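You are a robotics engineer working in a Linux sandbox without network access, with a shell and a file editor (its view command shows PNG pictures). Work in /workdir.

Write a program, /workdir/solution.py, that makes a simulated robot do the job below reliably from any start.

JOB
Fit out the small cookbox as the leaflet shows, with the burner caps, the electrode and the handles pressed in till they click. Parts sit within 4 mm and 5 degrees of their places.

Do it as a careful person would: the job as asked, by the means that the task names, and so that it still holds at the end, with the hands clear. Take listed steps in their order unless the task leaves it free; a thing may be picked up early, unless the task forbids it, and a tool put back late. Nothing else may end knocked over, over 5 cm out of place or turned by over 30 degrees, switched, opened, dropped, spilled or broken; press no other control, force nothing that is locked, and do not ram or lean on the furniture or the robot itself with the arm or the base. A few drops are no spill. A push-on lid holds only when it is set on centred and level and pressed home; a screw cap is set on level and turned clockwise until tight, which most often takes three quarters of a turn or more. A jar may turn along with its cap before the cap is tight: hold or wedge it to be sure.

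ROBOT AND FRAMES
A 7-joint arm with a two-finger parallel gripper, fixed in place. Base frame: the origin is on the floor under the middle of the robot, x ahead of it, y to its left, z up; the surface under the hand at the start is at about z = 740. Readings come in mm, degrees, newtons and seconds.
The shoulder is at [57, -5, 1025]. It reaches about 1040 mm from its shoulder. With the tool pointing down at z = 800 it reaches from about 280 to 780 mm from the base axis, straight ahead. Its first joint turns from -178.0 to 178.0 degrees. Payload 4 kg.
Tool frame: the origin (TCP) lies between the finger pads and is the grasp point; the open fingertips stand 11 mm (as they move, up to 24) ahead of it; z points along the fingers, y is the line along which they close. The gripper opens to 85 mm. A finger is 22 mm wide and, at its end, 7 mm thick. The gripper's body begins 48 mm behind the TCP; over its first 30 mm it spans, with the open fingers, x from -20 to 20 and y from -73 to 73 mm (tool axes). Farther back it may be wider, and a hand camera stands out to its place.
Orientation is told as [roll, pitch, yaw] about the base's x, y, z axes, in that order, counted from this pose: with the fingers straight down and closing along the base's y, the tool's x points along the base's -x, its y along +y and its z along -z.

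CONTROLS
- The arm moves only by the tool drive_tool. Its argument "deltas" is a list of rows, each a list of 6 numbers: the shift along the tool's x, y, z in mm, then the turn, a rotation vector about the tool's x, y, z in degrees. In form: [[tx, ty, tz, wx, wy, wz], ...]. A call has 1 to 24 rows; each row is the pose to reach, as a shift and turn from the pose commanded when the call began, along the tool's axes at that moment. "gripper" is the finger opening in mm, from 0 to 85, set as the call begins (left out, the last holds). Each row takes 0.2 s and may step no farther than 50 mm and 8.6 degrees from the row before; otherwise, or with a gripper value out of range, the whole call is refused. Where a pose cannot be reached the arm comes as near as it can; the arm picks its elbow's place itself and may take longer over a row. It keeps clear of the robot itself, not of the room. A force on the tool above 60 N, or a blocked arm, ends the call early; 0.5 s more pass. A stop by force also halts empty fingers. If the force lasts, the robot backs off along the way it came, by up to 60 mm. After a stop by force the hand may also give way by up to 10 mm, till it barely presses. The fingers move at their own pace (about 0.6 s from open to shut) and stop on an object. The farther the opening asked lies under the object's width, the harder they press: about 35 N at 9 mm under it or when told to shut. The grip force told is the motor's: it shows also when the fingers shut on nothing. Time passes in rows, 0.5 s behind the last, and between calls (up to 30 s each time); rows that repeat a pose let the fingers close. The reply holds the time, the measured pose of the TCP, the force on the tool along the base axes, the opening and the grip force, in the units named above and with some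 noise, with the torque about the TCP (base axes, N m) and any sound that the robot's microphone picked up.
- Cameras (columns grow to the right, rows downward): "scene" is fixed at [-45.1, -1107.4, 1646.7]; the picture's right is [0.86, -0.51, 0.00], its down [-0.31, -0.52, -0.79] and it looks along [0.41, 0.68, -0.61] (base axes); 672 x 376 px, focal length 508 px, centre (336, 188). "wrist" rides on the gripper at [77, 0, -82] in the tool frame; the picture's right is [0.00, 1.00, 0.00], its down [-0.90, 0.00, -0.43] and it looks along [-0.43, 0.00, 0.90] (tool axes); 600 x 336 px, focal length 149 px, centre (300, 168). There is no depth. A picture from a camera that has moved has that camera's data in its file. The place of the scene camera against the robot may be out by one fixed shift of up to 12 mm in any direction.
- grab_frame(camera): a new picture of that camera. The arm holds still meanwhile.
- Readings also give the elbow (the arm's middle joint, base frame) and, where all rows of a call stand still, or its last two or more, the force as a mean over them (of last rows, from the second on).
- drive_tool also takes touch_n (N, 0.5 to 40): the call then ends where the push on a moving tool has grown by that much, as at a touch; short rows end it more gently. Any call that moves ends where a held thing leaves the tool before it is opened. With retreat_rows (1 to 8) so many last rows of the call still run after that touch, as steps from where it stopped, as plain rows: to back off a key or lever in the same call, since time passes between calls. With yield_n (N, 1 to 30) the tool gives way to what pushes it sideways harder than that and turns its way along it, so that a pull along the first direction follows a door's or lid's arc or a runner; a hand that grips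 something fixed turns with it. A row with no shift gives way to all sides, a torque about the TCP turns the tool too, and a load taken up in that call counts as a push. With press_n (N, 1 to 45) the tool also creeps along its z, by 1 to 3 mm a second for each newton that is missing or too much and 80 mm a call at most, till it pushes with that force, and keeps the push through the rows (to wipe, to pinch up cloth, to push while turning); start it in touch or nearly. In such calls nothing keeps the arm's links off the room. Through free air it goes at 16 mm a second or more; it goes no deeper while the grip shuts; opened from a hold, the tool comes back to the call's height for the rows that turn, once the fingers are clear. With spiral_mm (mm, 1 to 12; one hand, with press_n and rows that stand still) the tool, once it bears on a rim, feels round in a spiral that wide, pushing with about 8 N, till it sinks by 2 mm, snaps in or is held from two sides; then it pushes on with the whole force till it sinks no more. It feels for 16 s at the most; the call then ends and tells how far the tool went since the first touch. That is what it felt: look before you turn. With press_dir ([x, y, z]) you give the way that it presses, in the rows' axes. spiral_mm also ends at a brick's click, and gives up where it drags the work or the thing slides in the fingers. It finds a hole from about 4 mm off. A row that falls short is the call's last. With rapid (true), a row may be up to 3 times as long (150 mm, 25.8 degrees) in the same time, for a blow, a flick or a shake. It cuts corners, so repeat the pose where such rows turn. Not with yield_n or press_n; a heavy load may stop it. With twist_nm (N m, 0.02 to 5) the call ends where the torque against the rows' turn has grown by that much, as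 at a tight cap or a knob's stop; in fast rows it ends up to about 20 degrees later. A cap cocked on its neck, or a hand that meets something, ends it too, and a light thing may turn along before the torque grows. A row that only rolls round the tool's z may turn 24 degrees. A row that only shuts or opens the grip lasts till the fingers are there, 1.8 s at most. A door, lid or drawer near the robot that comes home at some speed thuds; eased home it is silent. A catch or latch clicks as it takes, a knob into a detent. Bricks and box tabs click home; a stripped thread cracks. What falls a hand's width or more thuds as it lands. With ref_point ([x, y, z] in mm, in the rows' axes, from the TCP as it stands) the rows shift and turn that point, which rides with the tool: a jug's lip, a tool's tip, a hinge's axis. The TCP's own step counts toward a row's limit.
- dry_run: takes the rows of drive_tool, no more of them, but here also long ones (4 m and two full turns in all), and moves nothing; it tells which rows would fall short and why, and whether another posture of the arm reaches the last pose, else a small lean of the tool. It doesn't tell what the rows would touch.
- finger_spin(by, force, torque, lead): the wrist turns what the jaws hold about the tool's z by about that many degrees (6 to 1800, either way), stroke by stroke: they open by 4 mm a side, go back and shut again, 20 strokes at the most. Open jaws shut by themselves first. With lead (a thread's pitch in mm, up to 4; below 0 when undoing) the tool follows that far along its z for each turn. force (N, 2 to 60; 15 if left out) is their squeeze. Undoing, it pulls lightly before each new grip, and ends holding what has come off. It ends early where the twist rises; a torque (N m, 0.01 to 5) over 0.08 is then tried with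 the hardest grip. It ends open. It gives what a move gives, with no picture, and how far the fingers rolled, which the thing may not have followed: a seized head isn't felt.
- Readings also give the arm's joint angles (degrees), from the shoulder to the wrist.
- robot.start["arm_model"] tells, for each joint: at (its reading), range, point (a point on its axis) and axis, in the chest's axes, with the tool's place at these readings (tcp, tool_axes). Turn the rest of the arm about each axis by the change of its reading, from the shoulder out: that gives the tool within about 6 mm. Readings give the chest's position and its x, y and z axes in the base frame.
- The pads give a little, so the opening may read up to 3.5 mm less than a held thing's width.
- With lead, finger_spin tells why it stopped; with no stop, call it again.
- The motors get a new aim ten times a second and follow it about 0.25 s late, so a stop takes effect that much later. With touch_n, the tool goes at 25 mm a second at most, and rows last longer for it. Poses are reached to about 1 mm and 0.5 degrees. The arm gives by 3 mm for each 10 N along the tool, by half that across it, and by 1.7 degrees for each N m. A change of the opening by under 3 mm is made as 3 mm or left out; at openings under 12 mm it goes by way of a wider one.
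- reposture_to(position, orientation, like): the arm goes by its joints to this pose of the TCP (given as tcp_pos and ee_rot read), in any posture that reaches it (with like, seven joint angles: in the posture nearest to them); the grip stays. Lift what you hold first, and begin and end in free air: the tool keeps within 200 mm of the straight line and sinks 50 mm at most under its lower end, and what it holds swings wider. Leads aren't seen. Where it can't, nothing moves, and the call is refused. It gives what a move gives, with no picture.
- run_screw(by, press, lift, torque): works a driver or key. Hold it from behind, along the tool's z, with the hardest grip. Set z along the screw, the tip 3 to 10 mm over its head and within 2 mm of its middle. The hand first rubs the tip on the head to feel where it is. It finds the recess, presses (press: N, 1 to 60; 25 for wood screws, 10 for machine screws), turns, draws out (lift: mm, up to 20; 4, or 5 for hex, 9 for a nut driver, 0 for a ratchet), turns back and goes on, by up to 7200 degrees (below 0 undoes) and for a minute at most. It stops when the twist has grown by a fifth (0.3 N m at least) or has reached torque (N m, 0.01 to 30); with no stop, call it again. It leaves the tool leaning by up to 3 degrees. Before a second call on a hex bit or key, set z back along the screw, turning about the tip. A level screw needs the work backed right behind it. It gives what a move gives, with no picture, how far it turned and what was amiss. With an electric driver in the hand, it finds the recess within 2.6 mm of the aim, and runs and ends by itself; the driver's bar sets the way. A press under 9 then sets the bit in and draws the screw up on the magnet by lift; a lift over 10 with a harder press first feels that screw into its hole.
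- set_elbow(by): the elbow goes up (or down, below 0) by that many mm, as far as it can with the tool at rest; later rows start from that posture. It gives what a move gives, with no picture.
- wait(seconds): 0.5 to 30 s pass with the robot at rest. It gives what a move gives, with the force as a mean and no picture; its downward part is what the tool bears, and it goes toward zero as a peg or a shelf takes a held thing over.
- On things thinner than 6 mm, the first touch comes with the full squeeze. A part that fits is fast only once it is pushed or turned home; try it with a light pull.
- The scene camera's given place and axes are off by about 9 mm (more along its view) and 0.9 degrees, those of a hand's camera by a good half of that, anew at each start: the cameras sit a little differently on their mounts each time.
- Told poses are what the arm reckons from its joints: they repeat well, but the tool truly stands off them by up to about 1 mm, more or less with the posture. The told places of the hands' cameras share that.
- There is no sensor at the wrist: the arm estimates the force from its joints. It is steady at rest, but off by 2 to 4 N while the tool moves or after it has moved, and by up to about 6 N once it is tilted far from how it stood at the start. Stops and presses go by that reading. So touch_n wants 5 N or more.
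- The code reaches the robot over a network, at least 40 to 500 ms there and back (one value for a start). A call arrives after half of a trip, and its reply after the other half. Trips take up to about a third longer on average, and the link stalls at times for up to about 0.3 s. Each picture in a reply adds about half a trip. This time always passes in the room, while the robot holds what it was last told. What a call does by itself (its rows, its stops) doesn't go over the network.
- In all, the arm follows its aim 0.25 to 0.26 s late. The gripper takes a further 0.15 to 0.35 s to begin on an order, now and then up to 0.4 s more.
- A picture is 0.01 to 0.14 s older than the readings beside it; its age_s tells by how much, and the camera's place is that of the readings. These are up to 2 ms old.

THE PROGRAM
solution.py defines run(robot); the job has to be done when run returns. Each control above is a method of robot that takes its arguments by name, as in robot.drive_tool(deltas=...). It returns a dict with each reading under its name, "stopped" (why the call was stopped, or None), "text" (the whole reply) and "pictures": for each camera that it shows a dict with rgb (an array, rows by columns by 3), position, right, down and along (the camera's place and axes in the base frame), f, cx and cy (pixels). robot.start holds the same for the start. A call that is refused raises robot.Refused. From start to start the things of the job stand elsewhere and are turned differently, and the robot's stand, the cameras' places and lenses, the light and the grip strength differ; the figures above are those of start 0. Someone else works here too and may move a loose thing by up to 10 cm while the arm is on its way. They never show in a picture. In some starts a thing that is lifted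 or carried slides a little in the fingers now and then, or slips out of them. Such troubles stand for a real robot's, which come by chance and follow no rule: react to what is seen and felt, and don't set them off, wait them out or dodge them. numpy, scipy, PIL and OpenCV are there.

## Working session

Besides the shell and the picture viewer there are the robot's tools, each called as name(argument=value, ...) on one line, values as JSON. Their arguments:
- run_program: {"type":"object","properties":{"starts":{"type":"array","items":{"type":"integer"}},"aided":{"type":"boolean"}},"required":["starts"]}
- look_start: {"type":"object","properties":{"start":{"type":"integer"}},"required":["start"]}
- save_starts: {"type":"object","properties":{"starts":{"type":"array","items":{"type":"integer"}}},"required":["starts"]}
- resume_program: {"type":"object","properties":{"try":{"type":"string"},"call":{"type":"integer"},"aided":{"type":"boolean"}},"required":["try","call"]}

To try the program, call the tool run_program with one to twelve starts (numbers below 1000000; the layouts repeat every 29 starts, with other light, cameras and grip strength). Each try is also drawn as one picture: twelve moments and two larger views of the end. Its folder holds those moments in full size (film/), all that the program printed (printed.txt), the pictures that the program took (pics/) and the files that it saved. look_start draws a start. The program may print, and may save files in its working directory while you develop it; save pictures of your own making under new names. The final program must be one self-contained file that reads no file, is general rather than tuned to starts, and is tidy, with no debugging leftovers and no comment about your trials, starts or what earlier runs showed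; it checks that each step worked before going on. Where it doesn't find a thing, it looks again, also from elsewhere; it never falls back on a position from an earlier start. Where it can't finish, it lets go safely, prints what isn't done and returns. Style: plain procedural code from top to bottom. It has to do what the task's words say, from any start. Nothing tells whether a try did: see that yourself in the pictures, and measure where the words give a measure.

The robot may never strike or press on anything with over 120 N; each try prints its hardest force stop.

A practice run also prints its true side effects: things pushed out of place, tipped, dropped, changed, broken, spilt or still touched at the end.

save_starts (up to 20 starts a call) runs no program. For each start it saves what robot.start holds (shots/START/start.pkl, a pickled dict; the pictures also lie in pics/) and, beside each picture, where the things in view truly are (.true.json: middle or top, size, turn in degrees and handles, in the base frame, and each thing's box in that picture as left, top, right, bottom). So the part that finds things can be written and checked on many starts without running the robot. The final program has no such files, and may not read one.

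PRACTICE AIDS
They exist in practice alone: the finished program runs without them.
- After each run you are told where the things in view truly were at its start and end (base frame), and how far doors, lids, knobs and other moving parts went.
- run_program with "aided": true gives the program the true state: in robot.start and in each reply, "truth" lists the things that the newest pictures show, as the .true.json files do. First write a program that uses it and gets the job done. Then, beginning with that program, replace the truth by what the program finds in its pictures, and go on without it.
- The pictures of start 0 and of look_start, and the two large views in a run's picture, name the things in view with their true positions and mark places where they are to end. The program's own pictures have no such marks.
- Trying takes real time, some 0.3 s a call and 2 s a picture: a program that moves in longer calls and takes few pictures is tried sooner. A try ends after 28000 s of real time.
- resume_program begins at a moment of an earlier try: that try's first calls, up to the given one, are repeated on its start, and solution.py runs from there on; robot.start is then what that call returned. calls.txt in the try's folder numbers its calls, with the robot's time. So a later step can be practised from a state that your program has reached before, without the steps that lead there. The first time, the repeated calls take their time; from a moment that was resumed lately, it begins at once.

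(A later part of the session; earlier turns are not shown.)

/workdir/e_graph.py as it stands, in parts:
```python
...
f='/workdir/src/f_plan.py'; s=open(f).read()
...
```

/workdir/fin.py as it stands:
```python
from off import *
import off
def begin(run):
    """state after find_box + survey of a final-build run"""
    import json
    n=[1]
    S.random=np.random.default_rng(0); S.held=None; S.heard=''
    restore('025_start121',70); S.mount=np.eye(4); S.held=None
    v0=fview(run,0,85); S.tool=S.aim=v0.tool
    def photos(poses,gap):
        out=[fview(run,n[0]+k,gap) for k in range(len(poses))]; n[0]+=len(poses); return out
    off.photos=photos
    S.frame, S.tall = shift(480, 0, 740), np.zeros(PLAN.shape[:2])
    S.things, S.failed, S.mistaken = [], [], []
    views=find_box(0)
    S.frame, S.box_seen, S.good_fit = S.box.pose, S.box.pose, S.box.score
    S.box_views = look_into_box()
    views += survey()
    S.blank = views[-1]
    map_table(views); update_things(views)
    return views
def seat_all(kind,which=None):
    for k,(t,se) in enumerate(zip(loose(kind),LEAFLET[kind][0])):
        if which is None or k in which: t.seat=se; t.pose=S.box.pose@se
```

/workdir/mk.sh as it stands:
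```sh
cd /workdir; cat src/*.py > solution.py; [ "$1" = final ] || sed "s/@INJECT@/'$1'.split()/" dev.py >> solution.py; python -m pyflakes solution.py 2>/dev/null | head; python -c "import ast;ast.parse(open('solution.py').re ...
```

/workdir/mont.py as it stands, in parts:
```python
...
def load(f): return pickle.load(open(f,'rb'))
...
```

```bash
cd /workdir && cat dev.py; nproc; cat w4.py
```

```text
# ---- dev wrapper
import pickle, time, traceback, copy
np.set_printoptions(suppress=True, precision=1, linewidth=200)
KN={'short burner':'burner','burner cap':'cap','crossover tube':'tube','spark electrode':'electrode','short heat tent':'tent','small grate':'grate','carry handle':'handle','small cookbox':'box'}
D=SimpleNamespace(depth=0,n=0,calls=0,truth=[],states=0)
def note(*a):
    with open('log.txt','a') as f: print('%4.0f c%d p%d'%(S.reply['t'],D.calls,D.n),' '*D.depth,*a,file=f)
def pz(p):
    q=inv(S.frame)@p
    return '%s yaw%.0f tilt%.0f'%(q[:3,3],np.degrees(np.arctan2(q[1,0],q[0,0])),np.degrees(np.arccos(np.clip(q[2,2],-1,1))))
def terr(kind,p):
    c=[t for t in D.truth if KN.get(t['name'])==kind]
    if not c: return ''
    t=min(c,key=lambda t:norm(t['centre']-p[:3,3])); e=S.frame[:3,:3].T@(t['centre']-p[:3,3])
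    y=(t['yaw']-np.degrees(np.arctan2(p[1,0],p[0,0]))+45)%90-45
    return 'TRUE%s%s t%s'%(e[:2] if kind=='box' else e,'' if kind in('cap','electrode') else ' y%.1f'%y,t.get('tilt'))
def th(t): return '%s %s s%.2f %s'%(t.kind,pz(t.pose),t.score,terr(t.kind,t.pose))
STD=('t','tcp_pos','ee_rot','ft_force','ft_torque','finger_gap','finger_force','joint angles','elbow','chest position','chest axes',"joints allow a turn about the tool's z of",'mean force')
class Spy:
    def __init__(s,r): s.r=r; s.start=r.start; s.Refused=r.Refused
    def drive_tool(s,**k):
        D.calls+=1; r=s.r.drive_tool(**k); print(D.calls,r['t'],len(k['deltas']),r['tcp_pos'],r['ee_rot'],r['joint angles'],r['ft_force'],r['finger_gap'],{a:b for a,b in k.items() if a!='deltas'},file=open('moves.txt','a'))
        x=[l for l in r['text'].split('\n') if l.split(':')[0] not in STD and not l.startswith('mean')]
        x=[l.split('; the commanded')[0] for l in x if 'changed by as much' not in l and 'stops so far' not in l]
        if x: note('!',' / '.join(x)[:230],'F',r['ft_force'],'gap',r['finger_gap'],'' if 'touch_n' in k or 'press_n' in k else (r['tcp_pos'],r['ee_rot'],r['joint angles']))
        return r
    def reposture_to(s,**k):
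        D.calls+=1; note('REPOSTURE',S.reply['joint angles']); r=s.r.reposture_to(**k); note(r['joint angles']); return r
    def grab_frame(s,**k):
        D.calls+=1; D.n+=1; r=s.r.grab_frame(**k); D.truth=r.get('truth') or []
        p=dict(r['pictures'][k['camera']]); p.pop('rgb'); p.update(tool=S.tool,gap=S.gap,truth=D.truth,call=D.calls,state=state())
        pickle.dump(p,open('p%03d.pkl'%D.n,'wb')); return r
def state(): return {k:getattr(S,k,None) for k in('mount','table_colour','camera','frame','in_hand','failed')}|dict(box=S.box.pose,things=[(t.kind,t.pose,t.seat,t.score) for t in S.things],held=S.held and S.held.kind)
def spy(name,after=None,before=None):
    if name not in globals(): return
    f=globals()[name]
    def g(*a,**k):
        t=time.process_time(); b=before(*a) if before else None; D.depth+=1
        try: r=f(*a,**k)
        finally: D.depth-=1
        t=time.process_time()-t; x=after(r,b,*a) if after else bool(r)
        if x is not None: note(name,x,'[%.0fs]'%t if t>4 else '')
        return r
    globals()[name]=g
def lean_(t): return np.degrees(np.arccos(np.clip(-t[2,2],-1,1)))
spy('spot_box',lambda r,b,*a:th(S.box)); spy('find_box',lambda r,b,*a:(bool(r),th(S.box),between(np.eye(4),S.mount)))
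spy('map_table',lambda r,b,*a:np.savez_compressed('table.npz',top=S.top,tall=S.tall))
spy('update_things',lambda r,b,*a:'; '.join(['+'+th(t) for t in S.things if not any(t is o and norm(p[:3,3]-t.pose[:3,3])<5 for o,p in b)]+['-'+o.kind for o,p in b if not any(t is o for t in S.things)]) or None,lambda *a:[(t,t.pose) for t in S.things])
spy('study',lambda r,b,p,v:th(p)+' views %d'%len(v))
spy('next_move',lambda p,b,k:'NONE '+k if p is None else None)
def pl(p): note('>>',p.purpose,p.part.kind,'cost %.1f'%p.cost,'lean %.0f,%.0f'%(lean_(p.tool),lean_(p.goal@p.grip)),'grip',p.grip[:3,3],'to',pz(p.goal))
spy('pick',lambda r,b,p:(r,S.gap),pl); spy('slide',None,pl); spy('seat'); spy('lay'); spy('put_aside'); spy('survey',lambda r,*a:len(r))
spy('travel',lambda r,b,g,*a:None if r else ('FAILED',pz(g),pz(S.tool)))
spy('reach_for',lambda r,b,p,*a:('NONE' if r is None else r[-1][:3,3]-p.tool[:3,3],'s%.2f'%D.fit,terr(p.part.kind,p.part.pose)))
spy('fit',lambda r,*a:setattr(D,'fit',r))
spy('feel',lambda r,b,p,*a:(r,'left %.1f'%(S.tool[2,3]-p[-1][2,3]),(inv(S.box.pose)@S.tool@S.in_hand)[:3,3] if S.held else '') if r or S.held else None)
spy('press',lambda r,*a:(r,(inv(S.box.pose)@S.tool@(S.in_hand if S.held else shift(z=41.2)))[:3,3],S.reply['ft_force']))
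spy('look_in_hand',lambda r,b,*a:'%s s%.2f %s'%(between(b,S.in_hand),S.held.score,terr(S.held.kind,S.tool@S.in_hand)),lambda *a:S.in_hand)
spy('check_box',lambda r,b,*v:'%s %s s%.2f %s'%(r,between(b,S.box.pose)[[0,1,5]],D.fit,terr('box',S.box.pose)),lambda *v:S.box.pose)
spy('confirm',lambda r,b,p,*a:'%s %s s%.2f %s'%(r,p.kind,p.score,terr(p.kind,p.pose)))
spy('note_if_seated',lambda r,b,p:'%s %s'%(p.seat is not None,pz(b)) if in_box(b) else None,lambda p:p.pose)
spy('hunt',lambda r,*a:th(r)); spy('search',lambda r,b,k,*a:'%s missing %s'%(k,missing(k))); spy('hole_end',lambda r,b,c,*a:'%.2f'%r if r>-.2 else None)
INJECT=@INJECT@
D.rng=None; D.todo=None; D.seating=False
real_travel,real_seat,real_fit_all=travel,seat,fit_all
def seat(plan):
    if D.rng is None:
        D.rng=np.random.default_rng(int(abs(S.mount[:3,3]).sum()*1000)); D.todo={k:int(D.rng.integers(KINDS[k].count)) for k in INJECT}
    k=plan.part.kind; D.seating=k in D.todo and KINDS[k].count-len(open_seats(k))>=D.todo[k]
    return real_seat(plan)
def travel(goal,gap=None):
    if D.seating and S.held:
        D.seating=False; del D.todo[S.held.kind]; P=route(S.aim,goal,moving_skin(S.gap))
        K=[i for i,p in enumerate(P) if (abs((inv(S.frame)@p)[:2,3])<(130,160)).all()]; i=max(0,int(D.rng.choice(K))-2)
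        drive(P[:i+1]); g=S.gap; note('INJECT',S.held.kind,pz(S.tool))
        if not dropped(): drive((P[i+1:]+[P[-1]]*3)[:3],gripper=g+10); set_gap(max(0,g-14))
        return False
    return real_travel(goal,gap)
TABLE=[w[2:] for w in INJECT if w.startswith('T:')]; INJECT=[w for w in INJECT if ':' not in w]; D.tossed=set()
real_pick=pick
def pick(plan):
    r=real_pick(plan); k=plan.part.kind; key=k,len(open_seats(k))
    if not r or k not in TABLE or key in D.tossed or plan.purpose!='seat': return r
    D.tossed.add(key); rng=np.random.default_rng(int(abs(S.mount[:3,3]).sum()*1000)+len(D.tossed)); skin=moving_skin(S.gap); part=S.tool@S.in_hand
    for i in range(400):
        way=unit((S.box.pose[:3,3]-part[:3,3])*[1,1,0])*rng.uniform(0,90)+rng.normal(0,10+i/8,3)*[1,1,0]+[0,0,rng.uniform(15,70)]
        g=nudged(nudged(S.aim,np.r_[way,part[:3,0]*rng.choice([-1,1])*rng.uniform(62,85)*(k!='grate')]),np.r_[0,0,0,0,0,rng.normal(0,10+i/6)])
        if arm_cost(g[None])[0]<3 and clearance(shift(z=300)@g,ring(0,0,90,-380,8))>20 and clearance(g,skin)>8 and inland(g@S.in_hand,[0,0,0])>60 and (abs((inv(S.box.pose)@g@S.in_hand)[:2,3])>(135,185)).any() and route(S.aim,g,skin): break
    else: note('no toss'); return r
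    real_travel(g); gap=S.gap; note('INJECT',k,pz(S.tool@S.in_hand))
    if not dropped(): set_gap(min(85,gap+25)); drive([S.aim@shift(z=-40)]); set_gap(0)
    return False
def fit_all(kind):
    if TABLE and kind not in TABLE: return True
    r=real_fit_all(kind)
    if not r: note('GAVE UP',kind)
    return r or bool(INJECT or TABLE)
real_run=run
def run(robot):
    try: real_run(Spy(robot))
    except Exception: note(traceback.format_exc()); print(traceback.format_exc()[-500:])
    note('END cpu %.0f'%time.process_time())
2
from fin import *
from multiprocessing import Pool
ST=[123,126,128,130,131,132,133,125]
def setup(kind,seed):
    r=np.random.default_rng([seed,len(kind),ord(kind[1])])
    vars(S).update(pickle.load(open(f'st{ST[seed%8]}.pkl','rb')))
    for t in S.things: t.shape=SHAPES[t.kind]
    for k in LEAFLET:
        if k==kind: break
        seat_all(k)
    L=loose(kind); t=L[r.integers(len(L))]
    for o,se in zip(without(L,[t]),r.permutation(LEAFLET[kind][0])): o.seat=se; o.pose=S.box.pose@se
    home=(inv(S.frame)@t.pose)[:2,3]
    box=S.box; S.box=make_thing('box',shift(z=-500)@box.pose); map_heights(t); S.box=box
    rests=KINDS[kind].rests
    if kind=='burner': rests=[rests[0]@turn(x=a) for a in (0,34,-34,146,-146)]
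    if kind=='tube': rests=PERCHES['tube'][:4]
    if kind=='handle': rests=rests[1:]
    if kind=='electrode': rests=rests[1:]
    if kind=='tent': rests=rests+rests[:1]
    for _ in range(300):
        ang=np.degrees(np.arctan2(home[1],home[0]))+r.normal(0,25+_/10)
        way=turn(z=ang)[:2,0]; rot=turn(z=r.uniform(0,360) if r.random()<.6 else r.normal(0,10))@rests[r.integers(len(rests))]
        gap=r.exponential(18)
        for d in range(100,500):
            p=apply(shift(*way*d)@rot,t.shape.skin)
            if norm(np.maximum(abs(p[:,:2])-(108.7,139.7),0),axis=1).min()>gap: break
        t.pose=S.frame@shift(*way*d)@rot
        if clearance(shift(z=2)@t.pose,t.shape.skin,25)>0 and inland(t.pose,[0,0,0])>5: break
    t.score=1.5
    return t,gap
def f(a):
    t,gap=setup(*a); t0=time.time(); p=next_move(a[0]); q=inv(S.frame)@t.pose
    return a,round(gap),q[:2,3].round().tolist(),round(float(np.degrees(np.arctan2(q[1,0],q[0,0])))),q[2,:3].round(1).tolist(),p and (p.purpose+('' if p.part is t else '*'),round(float(p.cost))),round(time.time()-t0)
if __name__=='__main__':
    cv2.setNumThreads(1)
    jobs=[(k,s) for k in sys.argv[1].split(',') for s in eval(sys.argv[2])] if sys.argv[1]!='-' else eval(sys.argv[2])
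    with Pool(2) as p:
        for r in p.imap(f,jobs): print(*r,flush=True)
```

run_program(starts=[140,146,147,148,149,150,151,152,153,154,155,156])

```text
start 140: the program ran to its end; ended at 729 s after 457 calls; force stops 0; side effects: none; picture: runs/051_start140/film.png
truly, at the start (base frame, mm): short burner middle [163.0, 401.0, 759.0], turned -135.0 degrees; small grate middle [689.0, -86.0, 745.0], turned 42.0 degrees; short burner middle [201.0, 440.0, 759.0], turned -135.0 degrees; small grate middle [814.0, 153.0, 745.0], turned 32.0 degrees; short heat tent middle [278.0, 472.0, 752.0], turned -149.0 degrees; short heat tent middle [335.0, 536.0, 752.0], turned 43.0 degrees; short heat tent middle [394.0, 672.0, 752.0], turned -140.0 degrees; crossover tube middle [358.0, 299.0, 747.0], turned -43.0 degrees; burner cap middle [235.0, 321.0, 749.0], turned -122.0 degrees; burner cap middle [579.0, 17.0, 749.0], turned -23.0 degrees; carry handle middle [450.0, 188.0, 757.0], turned 20.0 degrees; carry handle middle [450.0, 110.0, 763.0], turned 45.0 degrees; spark electrode middle [277.0, 342.0, 760.0], turned 11.0 degrees
truly, at the end (base frame, mm): short burner middle [497.0, 374.0, 778.0], turned -45.0 degrees; small grate middle [503.0, 373.0, 827.0], turned 135.0 degrees; small grate middle [598.0, 279.0, 827.0], turned 135.0 degrees; short heat tent middle [499.0, 377.0, 806.0], turned 135.0 degrees; short heat tent middle [550.0, 326.0, 806.0], turned -45.0 degrees; short heat tent middle [601.0, 274.0, 806.0], turned 135.0 degrees; crossover tube middle [564.0, 340.0, 778.0], turned -45.0 degrees; carry handle middle [660.0, 216.0, 823.0], turned -45.0 degrees; carry handle middle [440.0, 435.0, 823.0], turned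 135.0 degrees; small cookbox middle [550.0, 325.0, 786.0], turned -45.0 degrees
The cookbox is fitted out.

start 146: the program ran to its end; ended at 921 s after 539 calls; force stops 0; side effects: none; picture: runs/051_start146/film.png
truly, at the start (base frame, mm): short burner middle [226.0, 376.0, 750.0], turned 123.0 degrees; small grate middle [562.0, -24.0, 745.0], turned 45.0 degrees; short burner middle [235.0, 596.0, 750.0], turned -136.0 degrees; small grate middle [807.0, 106.0, 745.0], turned 93.0 degrees; short heat tent middle [159.0, 510.0, 752.0], turned 42.0 degrees; short heat tent middle [475.0, 550.0, 752.0], turned 49.0 degrees; short heat tent middle [303.0, 601.0, 752.0], turned 46.0 degrees; crossover tube middle [311.0, 295.0, 747.0], turned 143.0 degrees; burner cap middle [340.0, 481.0, 749.0], turned -159.0 degrees; burner cap middle [659.0, 233.0, 749.0], turned -72.0 degrees; carry handle middle [70.0, 347.0, 750.0], turned 46.0 degrees; carry handle middle [379.0, 110.0, 763.0], turned 45.0 degrees; spark electrode middle [422.0, 189.0, 760.0], turned -163.0 degrees; small cookbox middle [479.0, 325.0, 786.0], turned -45.0 degrees
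truly, at the end (base frame, mm): small grate middle [528.0, 278.0, 827.0], turned 135.0 degrees; small grate middle [432.0, 373.0, 827.0], turned 135.0 degrees; short heat tent middle [480.0, 325.0, 806.0], turned -45.0 degrees; short heat tent middle [530.0, 274.0, 806.0], turned -45.0 degrees; short heat tent middle [428.0, 376.0, 806.0], turned -45.0 degrees; crossover tube middle [493.0, 340.0, 778.0], turned -45.0 degrees; carry handle middle [370.0, 435.0, 823.0], turned 135.0 degrees; carry handle middle [589.0, 216.0, 823.0], turned 135.0 degrees; small cookbox middle [479.0, 325.0, 786.0], turned -45.0 degrees
The cookbox is fitted out.

start 147: the program ran to its end; ended at 849 s after 470 calls; force stops 0; side effects: none; picture: runs/051_start147/film.png
truly, at the start (base frame, mm): short burner middle [299.0, 469.0, 759.0], turned 180.0 degrees; small grate middle [325.0, -176.0, 745.0], turned 2.0 degrees; short burner middle [353.0, 469.0, 759.0], turned 180.0 degrees; small grate middle [643.0, -278.0, 745.0], turned -147.0 degrees; short heat tent middle [420.0, 448.0, 752.0], turned -2.0 degrees; short heat tent middle [491.0, 432.0, 752.0], turned 2.0 degrees; short heat tent middle [648.0, 433.0, 752.0], turned -166.0 degrees; crossover tube middle [368.0, 260.0, 747.0], turned -69.0 degrees; burner cap middle [356.0, 158.0, 749.0], turned -123.0 degrees; burner cap middle [323.0, 344.0, 749.0], turned -157.0 degrees; carry handle middle [254.0, 0.0, 757.0], turned -171.0 degrees; carry handle middle [255.0, 133.0, 757.0], turned 177.0 degrees; spark electrode middle [249.0, 411.0, 760.0], turned -22.0 degrees; small cookbox middle [519.0, 141.0, 786.0], turned -90.0 degrees
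truly, at the end (base frame, mm): small grate middle [520.0, 209.0, 827.0], turned 90.0 degrees; small grate middle [518.0, 74.0, 827.0], turned -90.0 degrees; short heat tent middle [519.0, 69.0, 806.0], turned -90.0 degrees; short heat tent middle [520.0, 141.0, 806.0], turned -90.0 degrees; short heat tent middle [519.0, 213.0, 806.0], turned 90.0 degrees; crossover tube middle [539.0, 141.0, 778.0], turned -90.0 degrees; carry handle middle [519.0, 296.0, 823.0], turned -90.0 degrees; carry handle middle [519.0, -14.0, 823.0], turned 90.0 degrees; small cookbox middle [519.0, 141.0, 786.0], turned -90.0 degrees; cookbox leaflet middle [767.0, 87.0, 873.0], turned -86.0 degrees
The cookbox is fitted out.

start 148: the program ran to its end; ended at 878 s after 507 calls; force stops 0; side effects: none; picture: runs/051_start148/film.png
truly, at the start (base frame, mm): short burner middle [414.0, 245.0, 751.0], turned -6.0 degrees; small grate middle [521.0, -434.0, 745.0], turned -10.0 degrees; short burner middle [503.0, 269.0, 759.0], turned 180.0 degrees; small grate middle [812.0, -382.0, 745.0], turned -90.0 degrees; short heat tent middle [599.0, 278.0, 752.0], turned 0.0 degrees; short heat tent middle [665.0, 273.0, 752.0], turned 3.0 degrees; short heat tent middle [754.0, 358.0, 752.0], turned 166.0 degrees; crossover tube middle [533.0, 18.0, 747.0], turned -84.0 degrees; burner cap middle [470.0, 134.0, 749.0], turned 132.0 degrees; burner cap middle [485.0, -194.0, 749.0], turned 34.0 degrees; carry handle middle [446.0, 19.0, 763.0], turned 0.0 degrees; carry handle middle [412.0, -160.0, 757.0], turned -2.0 degrees; spark electrode middle [549.0, 165.0, 760.0], turned -61.0 degrees
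truly, at the end (base frame, mm): short burner middle [666.0, -130.0, 778.0], turned -90.0 degrees; small grate middle [669.0, 9.0, 827.0], turned 90.0 degrees; short burner middle [667.0, 14.0, 778.0], turned -90.0 degrees; small grate middle [670.0, -126.0, 827.0], turned -90.0 degrees; short heat tent middle [669.0, 13.0, 806.0], turned -90.0 degrees; short heat tent middle [669.0, -59.0, 806.0], turned -90.0 degrees; short heat tent middle [669.0, -131.0, 806.0], turned 90.0 degrees; crossover tube middle [689.0, -58.0, 778.0], turned 90.0 degrees; carry handle middle [669.0, 96.0, 823.0], turned -90.0 degrees; carry handle middle [669.0, -214.0, 823.0], turned 90.0 degrees; small cookbox middle [669.0, -59.0, 786.0], turned -90.0 degrees; cookbox leaflet middle [903.0, -58.0, 873.0], turned -87.0 degrees
The cookbox is fitted out.

start 149: the program ran to its end; ended at 797 s after 481 calls; force stops 0; side effects: none; picture: runs/051_start149/film.png
truly, at the start (base frame, mm): short burner middle [299.0, 469.0, 759.0], turned 180.0 degrees; small grate middle [325.0, -205.0, 745.0], turned 171.0 degrees; short burner middle [353.0, 469.0, 759.0], turned 180.0 degrees; small grate middle [587.0, -230.0, 745.0], turned 95.0 degrees; short heat tent middle [417.0, 508.0, 752.0], turned 3.0 degrees; short heat tent middle [498.0, 575.0, 752.0], turned -178.0 degrees; short heat tent middle [696.0, 459.0, 752.0], turned 22.0 degrees; crossover tube middle [253.0, 145.0, 747.0], turned -98.0 degrees; burner cap middle [346.0, 57.0, 749.0], turned -180.0 degrees; burner cap middle [358.0, -37.0, 749.0], turned 28.0 degrees; carry handle middle [437.0, 370.0, 757.0], turned 74.0 degrees; carry handle middle [575.0, -104.0, 757.0], turned 53.0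 degrees; spark electrode middle [378.0, 47.0, 760.0], turned -170.0 degrees; small cookbox middle [519.0, 141.0, 786.0], turned -90.0 degrees; cookbox leaflet middle [791.0, 89.0, 873.0], turned -86.0 degrees
truly, at the end (base frame, mm): short burner middle [517.0, 213.0, 778.0], turned -90.0 degrees; small grate middle [520.0, 208.0, 827.0], turned -90.0 degrees; small grate middle [520.0, 73.0, 827.0], turned 90.0 degrees; short heat tent middle [519.0, 141.0, 806.0], turned -90.0 degrees; short heat tent middle [519.0, 68.0, 806.0], turned 90.0 degrees; short heat tent middle [519.0, 213.0, 806.0], turned -90.0 degrees; crossover tube middle [539.0, 140.0, 778.0], turned 90.0 degrees; carry handle middle [519.0, 296.0, 823.0], turned 90.0 degrees; carry handle middle [519.0, -14.0, 823.0], turned 90.0 degrees; small cookbox middle [519.0, 141.0, 786.0], turned -90.0 degrees
The cookbox is fitted out.

start 150: the program ran to its end; ended at 941 s after 561 calls; force stops 0; side effects: none; picture: runs/051_start150/film.png
truly, at the start (base frame, mm): short burner middle [499.0, 269.0, 759.0], turned 180.0 degrees; small grate middle [535.0, -386.0, 745.0], turned 4.0 degrees; short burner middle [553.0, 269.0, 759.0], turned 180.0 degrees; small grate middle [786.0, -441.0, 745.0], turned 93.0 degrees; short heat tent middle [619.0, 273.0, 752.0], turned 6.0 degrees; short heat tent middle [715.0, 275.0, 752.0], turned -14.0 degrees; short heat tent middle [848.0, 261.0, 752.0], turned -171.0 degrees; crossover tube middle [571.0, -122.0, 747.0], turned 96.0 degrees; burner cap middle [634.0, 135.0, 749.0], turned 78.0 degrees; carry handle middle [476.0, 131.0, 750.0], turned -79.0 degrees; carry handle middle [496.0, -140.0, 763.0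], turned 0.0 degrees; spark electrode middle [462.0, 197.0, 760.0], turned 135.0 degrees
truly, at the end (base frame, mm): small grate middle [720.0, 8.0, 827.0], turned 90.0 degrees; small grate middle [720.0, -126.0, 827.0], turned 90.0 degrees; short heat tent middle [719.0, 14.0, 806.0], turned -90.0 degrees; short heat tent middle [719.0, -59.0, 806.0], turned -90.0 degrees; short heat tent middle [719.0, -131.0, 806.0], turned -90.0 degrees; crossover tube middle [740.0, -58.0, 778.0], turned 90.0 degrees; carry handle middle [719.0, -214.0, 823.0], turned -90.0 degrees; carry handle middle [719.0, 96.0, 823.0], turned 90.0 degrees; small cookbox middle [719.0, -59.0, 786.0], turned -90.0 degrees
The cookbox is fitted out.

start 151: the program ran to its end; ended at 918 s after 491 calls; force stops 0; side effects: none; picture: runs/051_start151/film.png
truly, at the start (base frame, mm): short burner middle [399.0, 269.0, 759.0], turned 180.0 degrees; small grate middle [456.0, -415.0, 745.0], turned 4.0 degrees; short burner middle [453.0, 269.0, 759.0], turned 180.0 degrees; small grate middle [682.0, -328.0, 745.0], turned -94.0 degrees; short heat tent middle [540.0, 278.0, 752.0], turned -5.0 degrees; short heat tent middle [774.0, 194.0, 752.0], turned -179.0 degrees; short heat tent middle [658.0, 249.0, 752.0], turned -160.0 degrees; crossover tube middle [482.0, 55.0, 747.0], turned -84.0 degrees; burner cap middle [483.0, -79.0, 749.0], turned 165.0 degrees; burner cap middle [437.0, 27.0, 749.0], turned -20.0 degrees; carry handle middle [396.0, 19.0, 763.0], turned 0.0 degrees; carry handle middle [489.0, -271.0, 757.0], turned 94.0 degrees; spark electrode middle [444.0, 120.0, 760.0], turned -36.0 degrees
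truly, at the end (base frame, mm): small grate middle [619.0, -126.0, 827.0], turned 90.0 degrees; small grate middle [620.0, 8.0, 827.0], turned -90.0 degrees; short heat tent middle [619.0, 13.0, 806.0], turned -90.0 degrees; short heat tent middle [619.0, -132.0, 806.0], turned 90.0 degrees; short heat tent middle [619.0, -59.0, 806.0], turned 90.0 degrees; crossover tube middle [639.0, -58.0, 778.0], turned 90.0 degrees; carry handle middle [619.0, -214.0, 823.0], turned -90.0 degrees; carry handle middle [619.0, 96.0, 823.0], turned 90.0 degrees; small cookbox middle [619.0, -59.0, 786.0], turned -90.0 degrees
The cookbox is fitted out.

start 152: the program ran to its end; ended at 850 s after 518 calls; force stops 0; side effects: none; picture: runs/051_start152/film.png
truly, at the start (base frame, mm): short burner middle [426.0, 271.0, 756.0], turned -169.0 degrees; small grate middle [511.0, -299.0, 745.0], turned 0.0 degrees; short burner middle [471.0, 490.0, 752.0], turned 31.0 degrees; small grate middle [729.0, -274.0, 745.0], turned -32.0 degrees; short heat tent middle [592.0, 370.0, 752.0], turned 1.0 degrees; short heat tent middle [690.0, 411.0, 752.0], turned -6.0 degrees; short heat tent middle [787.0, 372.0, 752.0], turned 15.0 degrees; crossover tube middle [413.0, -58.0, 747.0], turned 92.0 degrees; burner cap middle [646.0, 257.0, 749.0], turned -28.0 degrees; burner cap middle [472.0, -170.0, 749.0], turned -104.0 degrees; carry handle middle [515.0, 176.0, 757.0], turned -156.0 degrees; carry handle middle [446.0, -40.0, 763.0], turned 0.0 degrees; spark electrode middle [401.0, 381.0, 760.0], turned -72.0 degrees
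truly, at the end (base frame, mm): small grate middle [669.0, -27.0, 827.0], turned -90.0 degrees; small grate middle [669.0, 109.0, 827.0], turned -90.0 degrees; short heat tent middle [669.0, -30.0, 806.0], turned -90.0 degrees; short heat tent middle [669.0, 41.0, 806.0], turned -90.0 degrees; short heat tent middle [669.0, 113.0, 806.0], turned -90.0 degrees; crossover tube middle [689.0, 40.0, 778.0], turned -90.0 degrees; carry handle middle [669.0, 196.0, 823.0], turned -90.0 degrees; carry handle middle [669.0, -114.0, 823.0], turned 90.0 degrees; small cookbox middle [669.0, 41.0, 786.0], turned -90.0 degrees
The grate slipped out of the fingers.
The cookbox is fitted out.

start 153: the program ran to its end; ended at 779 s after 472 calls; force stops 0; side effects: none; picture: runs/051_start153/film.png
truly, at the start (base frame, mm): short burner middle [363.0, 270.0, 750.0], turned 0.0 degrees; small grate middle [485.0, -465.0, 745.0], turned 38.0 degrees; short burner middle [453.0, 219.0, 759.0], turned 180.0 degrees; small grate middle [719.0, -449.0, 745.0], turned -175.0 degrees; short heat tent middle [517.0, 198.0, 752.0], turned 4.0 degrees; short heat tent middle [742.0, 174.0, 752.0], turned 8.0 degrees; short heat tent middle [605.0, 206.0, 752.0], turned 1.0 degrees; crossover tube middle [479.0, -97.0, 747.0], turned 80.0 degrees; burner cap middle [467.0, -2.0, 749.0], turned 75.0 degrees; burner cap middle [443.0, 60.0, 749.0], turned -123.0 degrees; carry handle middle [396.0, -31.0, 763.0], turned 0.0 degrees; carry handle middle [396.0, -190.0, 763.0], turned 0.0 degrees; spark electrode middle [352.0, 70.0, 760.0], turned -95.0 degrees; small cookbox middle [619.0, -109.0, 786.0], turned -90.0 degrees
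truly, at the end (base frame, mm): small grate middle [619.0, -42.0, 827.0], turned 90.0 degrees; small grate middle [620.0, -176.0, 827.0], turned -90.0 degrees; short heat tent middle [620.0, -181.0, 806.0], turned -90.0 degrees; short heat tent middle [619.0, -109.0, 806.0], turned -90.0 degrees; short heat tent middle [620.0, -37.0, 806.0], turned -90.0 degrees; crossover tube middle [639.0, -109.0, 778.0], turned 90.0 degrees; carry handle middle [619.0, 46.0, 823.0], turned 90.0 degrees; carry handle middle [619.0, -264.0, 823.0], turned 90.0 degrees; small cookbox middle [619.0, -109.0, 786.0], turned -90.0 degrees
The cookbox is fitted out.

start 154: the program ran to its end; ended at 963 s after 483 calls; force stops 0; side effects: none; picture: runs/051_start154/film.png
truly, at the start (base frame, mm): short burner middle [399.0, 369.0, 759.0], turned 180.0 degrees; small grate middle [464.0, -263.0, 745.0], turned 175.0 degrees; short burner middle [453.0, 369.0, 759.0], turned 180.0 degrees; small grate middle [687.0, -315.0, 745.0], turned 150.0 degrees; short heat tent middle [532.0, 394.0, 752.0], turned 0.0 degrees; short heat tent middle [611.0, 366.0, 752.0], turned 0.0 degrees; short heat tent middle [754.0, 338.0, 752.0], turned -75.0 degrees; crossover tube middle [582.0, 233.0, 747.0], turned 3.0 degrees; burner cap middle [454.0, -109.0, 749.0], turned 105.0 degrees; burner cap middle [437.0, 228.0, 749.0], turned 121.0 degrees; carry handle middle [396.0, 119.0, 763.0], turned 0.0 degrees; carry handle middle [396.0, -40.0, 763.0], turned 0.0 degrees; spark electrode middle [449.0, 187.0, 760.0], turned 130.0 degrees; small cookbox middle [619.0, 41.0, 786.0], turned -90.0 degrees
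truly, at the end (base frame, mm): small grate middle [620.0, -26.0, 827.0], turned -90.0 degrees; small grate middle [619.0, 109.0, 827.0], turned 90.0 degrees; short heat tent middle [619.0, -31.0, 806.0], turned -90.0 degrees; short heat tent middle [620.0, 41.0, 806.0], turned -90.0 degrees; short heat tent middle [619.0, 113.0, 806.0], turned -90.0 degrees; crossover tube middle [639.0, 41.0, 778.0], turned 90.0 degrees; carry handle middle [619.0, 196.0, 823.0], turned -90.0 degrees; carry handle middle [619.0, -114.0, 823.0], turned 90.0 degrees; small cookbox middle [619.0, 41.0, 786.0], turned -90.0 degrees
The cookbox is fitted out.

start 155: the program ran to its end; ended at 815 s after 491 calls; force stops 0; side effects: none; picture: runs/051_start155/film.png
truly, at the start (base frame, mm): short burner middle [349.0, 319.0, 759.0], turned 180.0 degrees; small grate middle [407.0, -373.0, 745.0], turned 170.0 degrees; short burner middle [403.0, 319.0, 759.0], turned 180.0 degrees; small grate middle [637.0, -327.0, 745.0], turned -3.0 degrees; short heat tent middle [490.0, 338.0, 752.0], turned -1.0 degrees; short heat tent middle [588.0, 305.0, 752.0], turned 3.0 degrees; short heat tent middle [690.0, 298.0, 752.0], turned -18.0 degrees; crossover tube middle [308.0, -62.0, 747.0], turned -83.0 degrees; burner cap middle [431.0, 34.0, 749.0], turned -2.0 degrees; burner cap middle [433.0, -232.0, 749.0], turned -131.0 degrees; carry handle middle [302.0, 239.0, 757.0], turned -1.0 degrees; carry handle middle [392.0, -38.0, 760.0], turned 132.0 degrees; spark electrode middle [422.0, 161.0, 760.0], turned -10.0 degrees; small cookbox middle [569.0, -9.0, 786.0], turned -90.0 degrees
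truly, at the end (base frame, mm): small grate middle [570.0, -76.0, 827.0], turned 90.0 degrees; small grate middle [569.0, 59.0, 827.0], turned 90.0 degrees; short heat tent middle [569.0, 63.0, 806.0], turned -90.0 degrees; short heat tent middle [569.0, -81.0, 806.0], turned -90.0 degrees; short heat tent middle [569.0, -8.0, 806.0], turned -90.0 degrees; crossover tube middle [589.0, -8.0, 778.0], turned -90.0 degrees; carry handle middle [569.0, 146.0, 823.0], turned -90.0 degrees; carry handle middle [569.0, -164.0, 823.0], turned 90.0 degrees; small cookbox middle [569.0, -9.0, 786.0], turned -90.0 degrees
The grate slipped out of the fingers.
The cookbox is fitted out.

start 156: the program ran to its end; ended at 1029 s after 547 calls; force stops 0; side effects: none; picture: runs/051_start156/film.png
truly, at the start (base frame, mm): short burner middle [449.0, 269.0, 759.0], turned 180.0 degrees; small grate middle [480.0, -384.0, 745.0], turned -3.0 degrees; short burner middle [503.0, 269.0, 759.0], turned 180.0 degrees; small grate middle [718.0, -396.0, 745.0], turned -25.0 degrees; short heat tent middle [587.0, 314.0, 752.0], turned 0.0 degrees; short heat tent middle [671.0, 298.0, 752.0], turned 4.0 degrees; short heat tent middle [799.0, 359.0, 752.0], turned 135.0 degrees; crossover tube middle [511.0, 91.0, 747.0], turned -76.0 degrees; burner cap middle [713.0, 152.0, 749.0], turned 23.0 degrees; burner cap middle [505.0, -249.0, 749.0], turned 136.0 degrees; carry handle middle [518.0, -7.0, 750.0], turned 7.0 degrees; carry handle middle [408.0, -184.0, 757.0], turned 7.0 degrees; spark electrode middle [415.0, -1.0, 760.0], turned 73.0 degrees; small cookbox middle [669.0, -59.0, 786.0], turned -90.0 degrees
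truly, at the end (base frame, mm): small grate middle [670.0, 9.0, 827.0], turned 90.0 degrees; small grate middle [669.0, -126.0, 827.0], turned -90.0 degrees; short heat tent middle [669.0, 14.0, 806.0], turned -90.0 degrees; short heat tent middle [669.0, -58.0, 806.0], turned -90.0 degrees; short heat tent middle [669.0, -131.0, 806.0], turned 90.0 degrees; crossover tube middle [689.0, -58.0, 778.0], turned -90.0 degrees; carry handle middle [669.0, 96.0, 823.0], turned -90.0 degrees; carry handle middle [669.0, -214.0, 823.0], turned 90.0 degrees; small cookbox middle [669.0, -59.0, 786.0], turned -90.0 degrees
The grate slipped out of the fingers.
The cookbox is fitted out.
```

```bash
cd /workdir && cat > u8.py <<'E'
# the box as the program saw it just before the first tent, for each try of a run
import sys,glob,json,cv2,numpy as np
ims=[]
for run in sorted(glob.glob(f'runs/{sys.argv[1]}_*')):
    fs=sorted(glob.glob(f'{run}/pics/*_wrist.json'),key=lambda f:int(f.split('/')[-1].split('_')[0]))
    J=[json.load(open(f)) for f in fs]; P=np.array([j['position']+list(100*np.array(j['along'])) for j in J])
    ref=P[-4]; idx=[k for k in range(len(P)) if np.linalg.norm(P[k]-ref)<8]
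    A=[cv2.imread(fs[k][:-4]+'png') for k in idx]
    dark=np.array([a[40:170,200:420].mean() for a in A]); 
    k=6 if len(sys.argv)<3 else int(sys.argv[2])
    a=np.uint8(255*(A[k]/255)**0.7)[0:220,170:500]; a=cv2.resize(a,None,fx=1.4,fy=1.4); cv2.putText(a,run[-3:]+' %d'%len(idx),(5,20),0,.6,(0,255,0),2); ims.append(a)
cv2.imwrite('v/a.png',np.vstack([np.hstack(ims[i:i+4]) for i in range(0,len(ims),4)]))
E
python u8.py 051; bash mk.sh "T:tent"
```

```text
2055 solution.py
```

View /workdir/v/a.png

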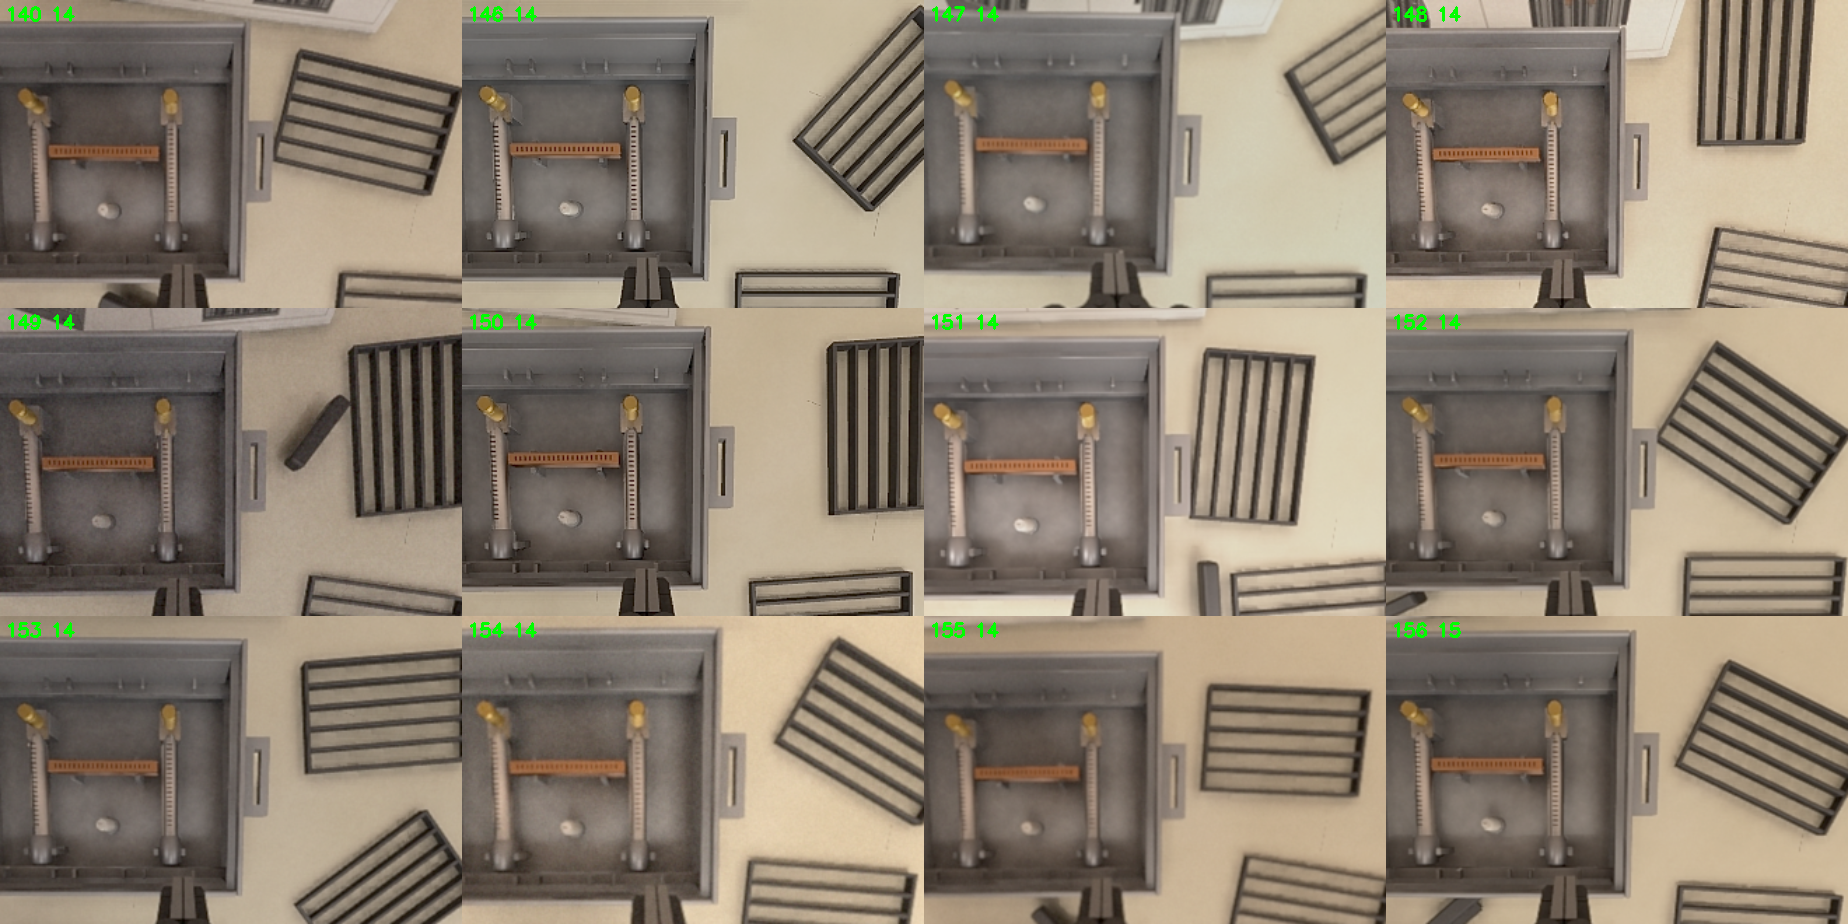

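run_program(starts=[140,143,148,134], aided=true)

```text
start 140: the program ran to its end; ended at 362 s after 209 calls; force stops 0; side effects: none; picture: runs/052_start140/film.png
truly, at the start (base frame, mm): short burner middle [163.0, 401.0, 759.0], turned -135.0 degrees; small grate middle [689.0, -86.0, 745.0], turned 42.0 degrees; short burner middle [201.0, 440.0, 759.0], turned -135.0 degrees; small grate middle [814.0, 153.0, 745.0], turned 32.0 degrees; short heat tent middle [278.0, 472.0, 752.0], turned -149.0 degrees; short heat tent middle [335.0, 536.0, 752.0], turned 43.0 degrees; short heat tent middle [394.0, 672.0, 752.0], turned -140.0 degrees; crossover tube middle [358.0, 299.0, 747.0], turned -43.0 degrees; burner cap middle [235.0, 321.0, 749.0], turned -122.0 degrees; burner cap middle [579.0, 17.0, 749.0], turned -23.0 degrees; carry handle middle [450.0, 188.0, 757.0], turned 20.0 degrees; carry handle middle [450.0, 110.0, 763.0], turned 45.0 degrees; spark electrode middle [277.0, 342.0, 760.0], turned 11.0 degrees
truly, at the end (base frame, mm): short burner middle [163.0, 401.0, 759.0], turned -135.0 degrees; small grate middle [689.0, -86.0, 745.0], turned 42.0 degrees; short burner middle [201.0, 439.0, 759.0], turned -135.0 degrees; small grate middle [814.0, 153.0, 745.0], turned 32.0 degrees; short heat tent middle [499.0, 377.0, 806.0], turned 135.0 degrees; short heat tent middle [550.0, 326.0, 806.0], turned -45.0 degrees; short heat tent middle [602.0, 274.0, 806.0], turned 135.0 degrees; crossover tube middle [358.0, 299.0, 747.0], turned -43.0 degrees; burner cap middle [235.0, 321.0, 749.0], turned -122.0 degrees; burner cap middle [579.0, 17.0, 749.0], turned -23.0 degrees; carry handle middle [450.0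, 188.0, 757.0], turned 20.0 degrees; carry handle middle [450.0, 110.0, 763.0], turned 45.0 degrees; spark electrode middle [277.0, 342.0, 760.0], turned 11.0 degrees; small cookbox middle [550.0, 325.0, 786.0], turned -45.0 degrees
The tent slipped out of the fingers.
The tent slipped out of the fingers.
The tent slipped out of the fingers.
Not fitted: 2 x burner, 2 x cap, 1 x tube, 1 x electrode, 2 x grate, 2 x handle

start 143: the program ran to its end; ended at 471 s after 261 calls; force stops 0; side effects: none; picture: runs/052_start143/film.png
truly, at the start (base frame, mm): short burner middle [267.0, 542.0, 750.0], turned 180.0 degrees; small grate middle [348.0, -174.0, 745.0], turned -2.0 degrees; short burner middle [353.0, 469.0, 759.0], turned 180.0 degrees; small grate middle [604.0, -226.0, 745.0], turned 94.0 degrees; short heat tent middle [419.0, 474.0, 752.0], turned -9.0 degrees; short heat tent middle [520.0, 515.0, 752.0], turned -10.0 degrees; short heat tent middle [637.0, 505.0, 752.0], turned 7.0 degrees; crossover tube middle [372.0, 203.0, 747.0], turned 78.0 degrees; burner cap middle [341.0, 103.0, 749.0], turned -137.0 degrees; burner cap middle [378.0, 26.0, 749.0], turned 123.0 degrees; carry handle middle [296.0, 219.0, 763.0], turned 0.0 degrees; carry handle middle [312.0, -30.0, 757.0], turned 97.0 degrees; spark electrode middle [366.0, 327.0, 760.0], turned -112.0 degrees; small cookbox middle [519.0, 141.0, 786.0], turned -90.0 degrees; cookbox leaflet middle [751.0, 105.0, 873.0], turned -91.0 degrees
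truly, at the end (base frame, mm): short burner middle [267.0, 542.0, 750.0], turned 180.0 degrees; small grate middle [348.0, -174.0, 745.0], turned -2.0 degrees; short burner middle [353.0, 469.0, 759.0], turned 180.0 degrees; small grate middle [604.0, -226.0, 745.0], turned 94.0 degrees; short heat tent middle [519.0, 68.0, 806.0], turned -90.0 degrees; short heat tent middle [519.0, 140.0, 806.0], turned -90.0 degrees; short heat tent middle [519.0, 213.0, 806.0], turned -90.0 degrees; crossover tube middle [372.0, 203.0, 747.0], turned 78.0 degrees; burner cap middle [341.0, 103.0, 749.0], turned -137.0 degrees; burner cap middle [378.0, 26.0, 749.0], turned 123.0 degrees; carry handle middle [296.0, 219.0, 763.0], turned 0.0 degrees; carry handle middle [312.0, -30.0, 757.0], turned 97.0 degrees; spark electrode middle [366.0, 327.0, 760.0], turned -112.0 degrees; small cookbox middle [519.0, 141.0, 786.0], turned -90.0 degrees; cookbox leaflet middle [751.0, 105.0, 873.0], turned -91.0 degrees
The tent slipped out of the fingers.
The tent slipped out of the fingers.
The tent slipped out of the fingers.
Not fitted: 2 x burner, 2 x cap, 1 x tube, 1 x electrode, 2 x grate, 2 x handle

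start 148: the program ran to its end; ended at 543 s after 277 calls; force stops 0; side effects: none; picture: runs/052_start148/film.png
truly, at the start (base frame, mm): short burner middle [414.0, 245.0, 751.0], turned -6.0 degrees; small grate middle [521.0, -434.0, 745.0], turned -10.0 degrees; short burner middle [503.0, 269.0, 759.0], turned 180.0 degrees; small grate middle [812.0, -382.0, 745.0], turned -90.0 degrees; short heat tent middle [599.0, 278.0, 752.0], turned 0.0 degrees; short heat tent middle [665.0, 273.0, 752.0], turned 3.0 degrees; short heat tent middle [754.0, 358.0, 752.0], turned 166.0 degrees; crossover tube middle [533.0, 18.0, 747.0], turned -84.0 degrees; burner cap middle [470.0, 134.0, 749.0], turned 132.0 degrees; burner cap middle [485.0, -194.0, 749.0], turned 34.0 degrees; carry handle middle [446.0, 19.0, 763.0], turned 0.0 degrees; carry handle middle [412.0, -160.0, 757.0], turned -2.0 degrees; spark electrode middle [549.0, 165.0, 760.0], turned -61.0 degrees
truly, at the end (base frame, mm): short burner middle [414.0, 245.0, 751.0], turned -6.0 degrees; small grate middle [521.0, -434.0, 745.0], turned -10.0 degrees; short burner middle [503.0, 269.0, 759.0], turned -179.0 degrees; small grate middle [812.0, -382.0, 745.0], turned -90.0 degrees; short heat tent middle [669.0, 13.0, 806.0], turned 90.0 degrees; short heat tent middle [669.0, -131.0, 806.0], turned -90.0 degrees; short heat tent middle [668.0, -58.0, 806.0], turned 90.0 degrees; crossover tube middle [531.0, 16.0, 747.0], turned -82.0 degrees; burner cap middle [470.0, 134.0, 749.0], turned 132.0 degrees; burner cap middle [485.0, -194.0, 749.0], turned 34.0 degrees; carry handle middle [446.0, 19.0, 763.0], turned 0.0 degrees; carry handle middle [412.0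, -160.0, 757.0], turned -2.0 degrees; spark electrode middle [541.0, 89.0, 747.0], turned -136.0 degrees; small cookbox middle [669.0, -59.0, 786.0], turned -90.0 degrees; cookbox leaflet middle [903.0, -58.0, 873.0], turned -87.0 degrees
The tent slipped out of the fingers.
The tent slipped out of the fingers.
The tent slipped out of the fingers.
Not fitted: 2 x burner, 2 x cap, 1 x tube, 1 x electrode, 2 x grate, 2 x handle

start 134: the program ran to its end; ended at 1917 s after 1005 calls; force stops 0; side effects: none; picture: runs/052_start134/film.png
truly, at the start (base frame, mm): short burner middle [578.0, 14.0, 759.0], turned 135.0 degrees; small grate middle [170.0, -477.0, 745.0], turned 130.0 degrees; short burner middle [616.0, -24.0, 759.0], turned 135.0 degrees; small grate middle [343.0, -647.0, 745.0], turned 129.0 degrees; short heat tent middle [662.0, -110.0, 752.0], turned 132.0 degrees; short heat tent middle [751.0, -124.0, 752.0], turned -47.0 degrees; short heat tent middle [874.0, -224.0, 752.0], turned 4.0 degrees; crossover tube middle [753.0, -325.0, 747.0], turned 36.0 degrees; burner cap middle [498.0, -81.0, 749.0], turned 49.0 degrees; burner cap middle [313.0, -335.0, 749.0], turned -41.0 degrees; carry handle middle [399.0, -161.0, 763.0], turned -45.0 degrees; carry handle middle [287.0, -273.0, 763.0], turned -45.0 degrees; spark electrode middle [536.0, 38.0, 760.0], turned 90.0 degrees; small cookbox middle [502.0, -373.0, 786.0], turned -135.0 degrees; cookbox leaflet middle [689.0, -593.0, 873.0], turned -131.0 degrees
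truly, at the end (base frame, mm): short burner middle [578.0, 14.0, 759.0], turned 135.0 degrees; small grate middle [170.0, -477.0, 745.0], turned 130.0 degrees; short burner middle [618.0, -23.0, 759.0], turned 136.0 degrees; small grate middle [343.0, -647.0, 745.0], turned 129.0 degrees; short heat tent middle [700.0, -50.0, 765.0], turned 90.0 degrees; short heat tent middle [724.0, -187.0, 752.0], turned -180.0 degrees; short heat tent middle [874.0, -224.0, 752.0], turned 4.0 degrees; burner cap middle [498.0, -81.0, 749.0], turned 49.0 degrees; burner cap middle [313.0, -335.0, 749.0], turned -41.0 degrees; carry handle middle [399.0, -161.0, 763.0], turned -45.0 degrees; carry handle middle [287.0, -273.0, 763.0], turned -45.0 degrees; spark electrode middle [536.0, 38.0, 760.0], turned 90.0 degrees; small cookbox middle [547.0, -406.0, 786.0], turned -156.0 degrees
The tent slipped out of the fingers.
Not fitted: 2 x burner, 2 x cap, 1 x tube, 1 x electrode, 3 x tent, 2 x grate, 2 x handle
```

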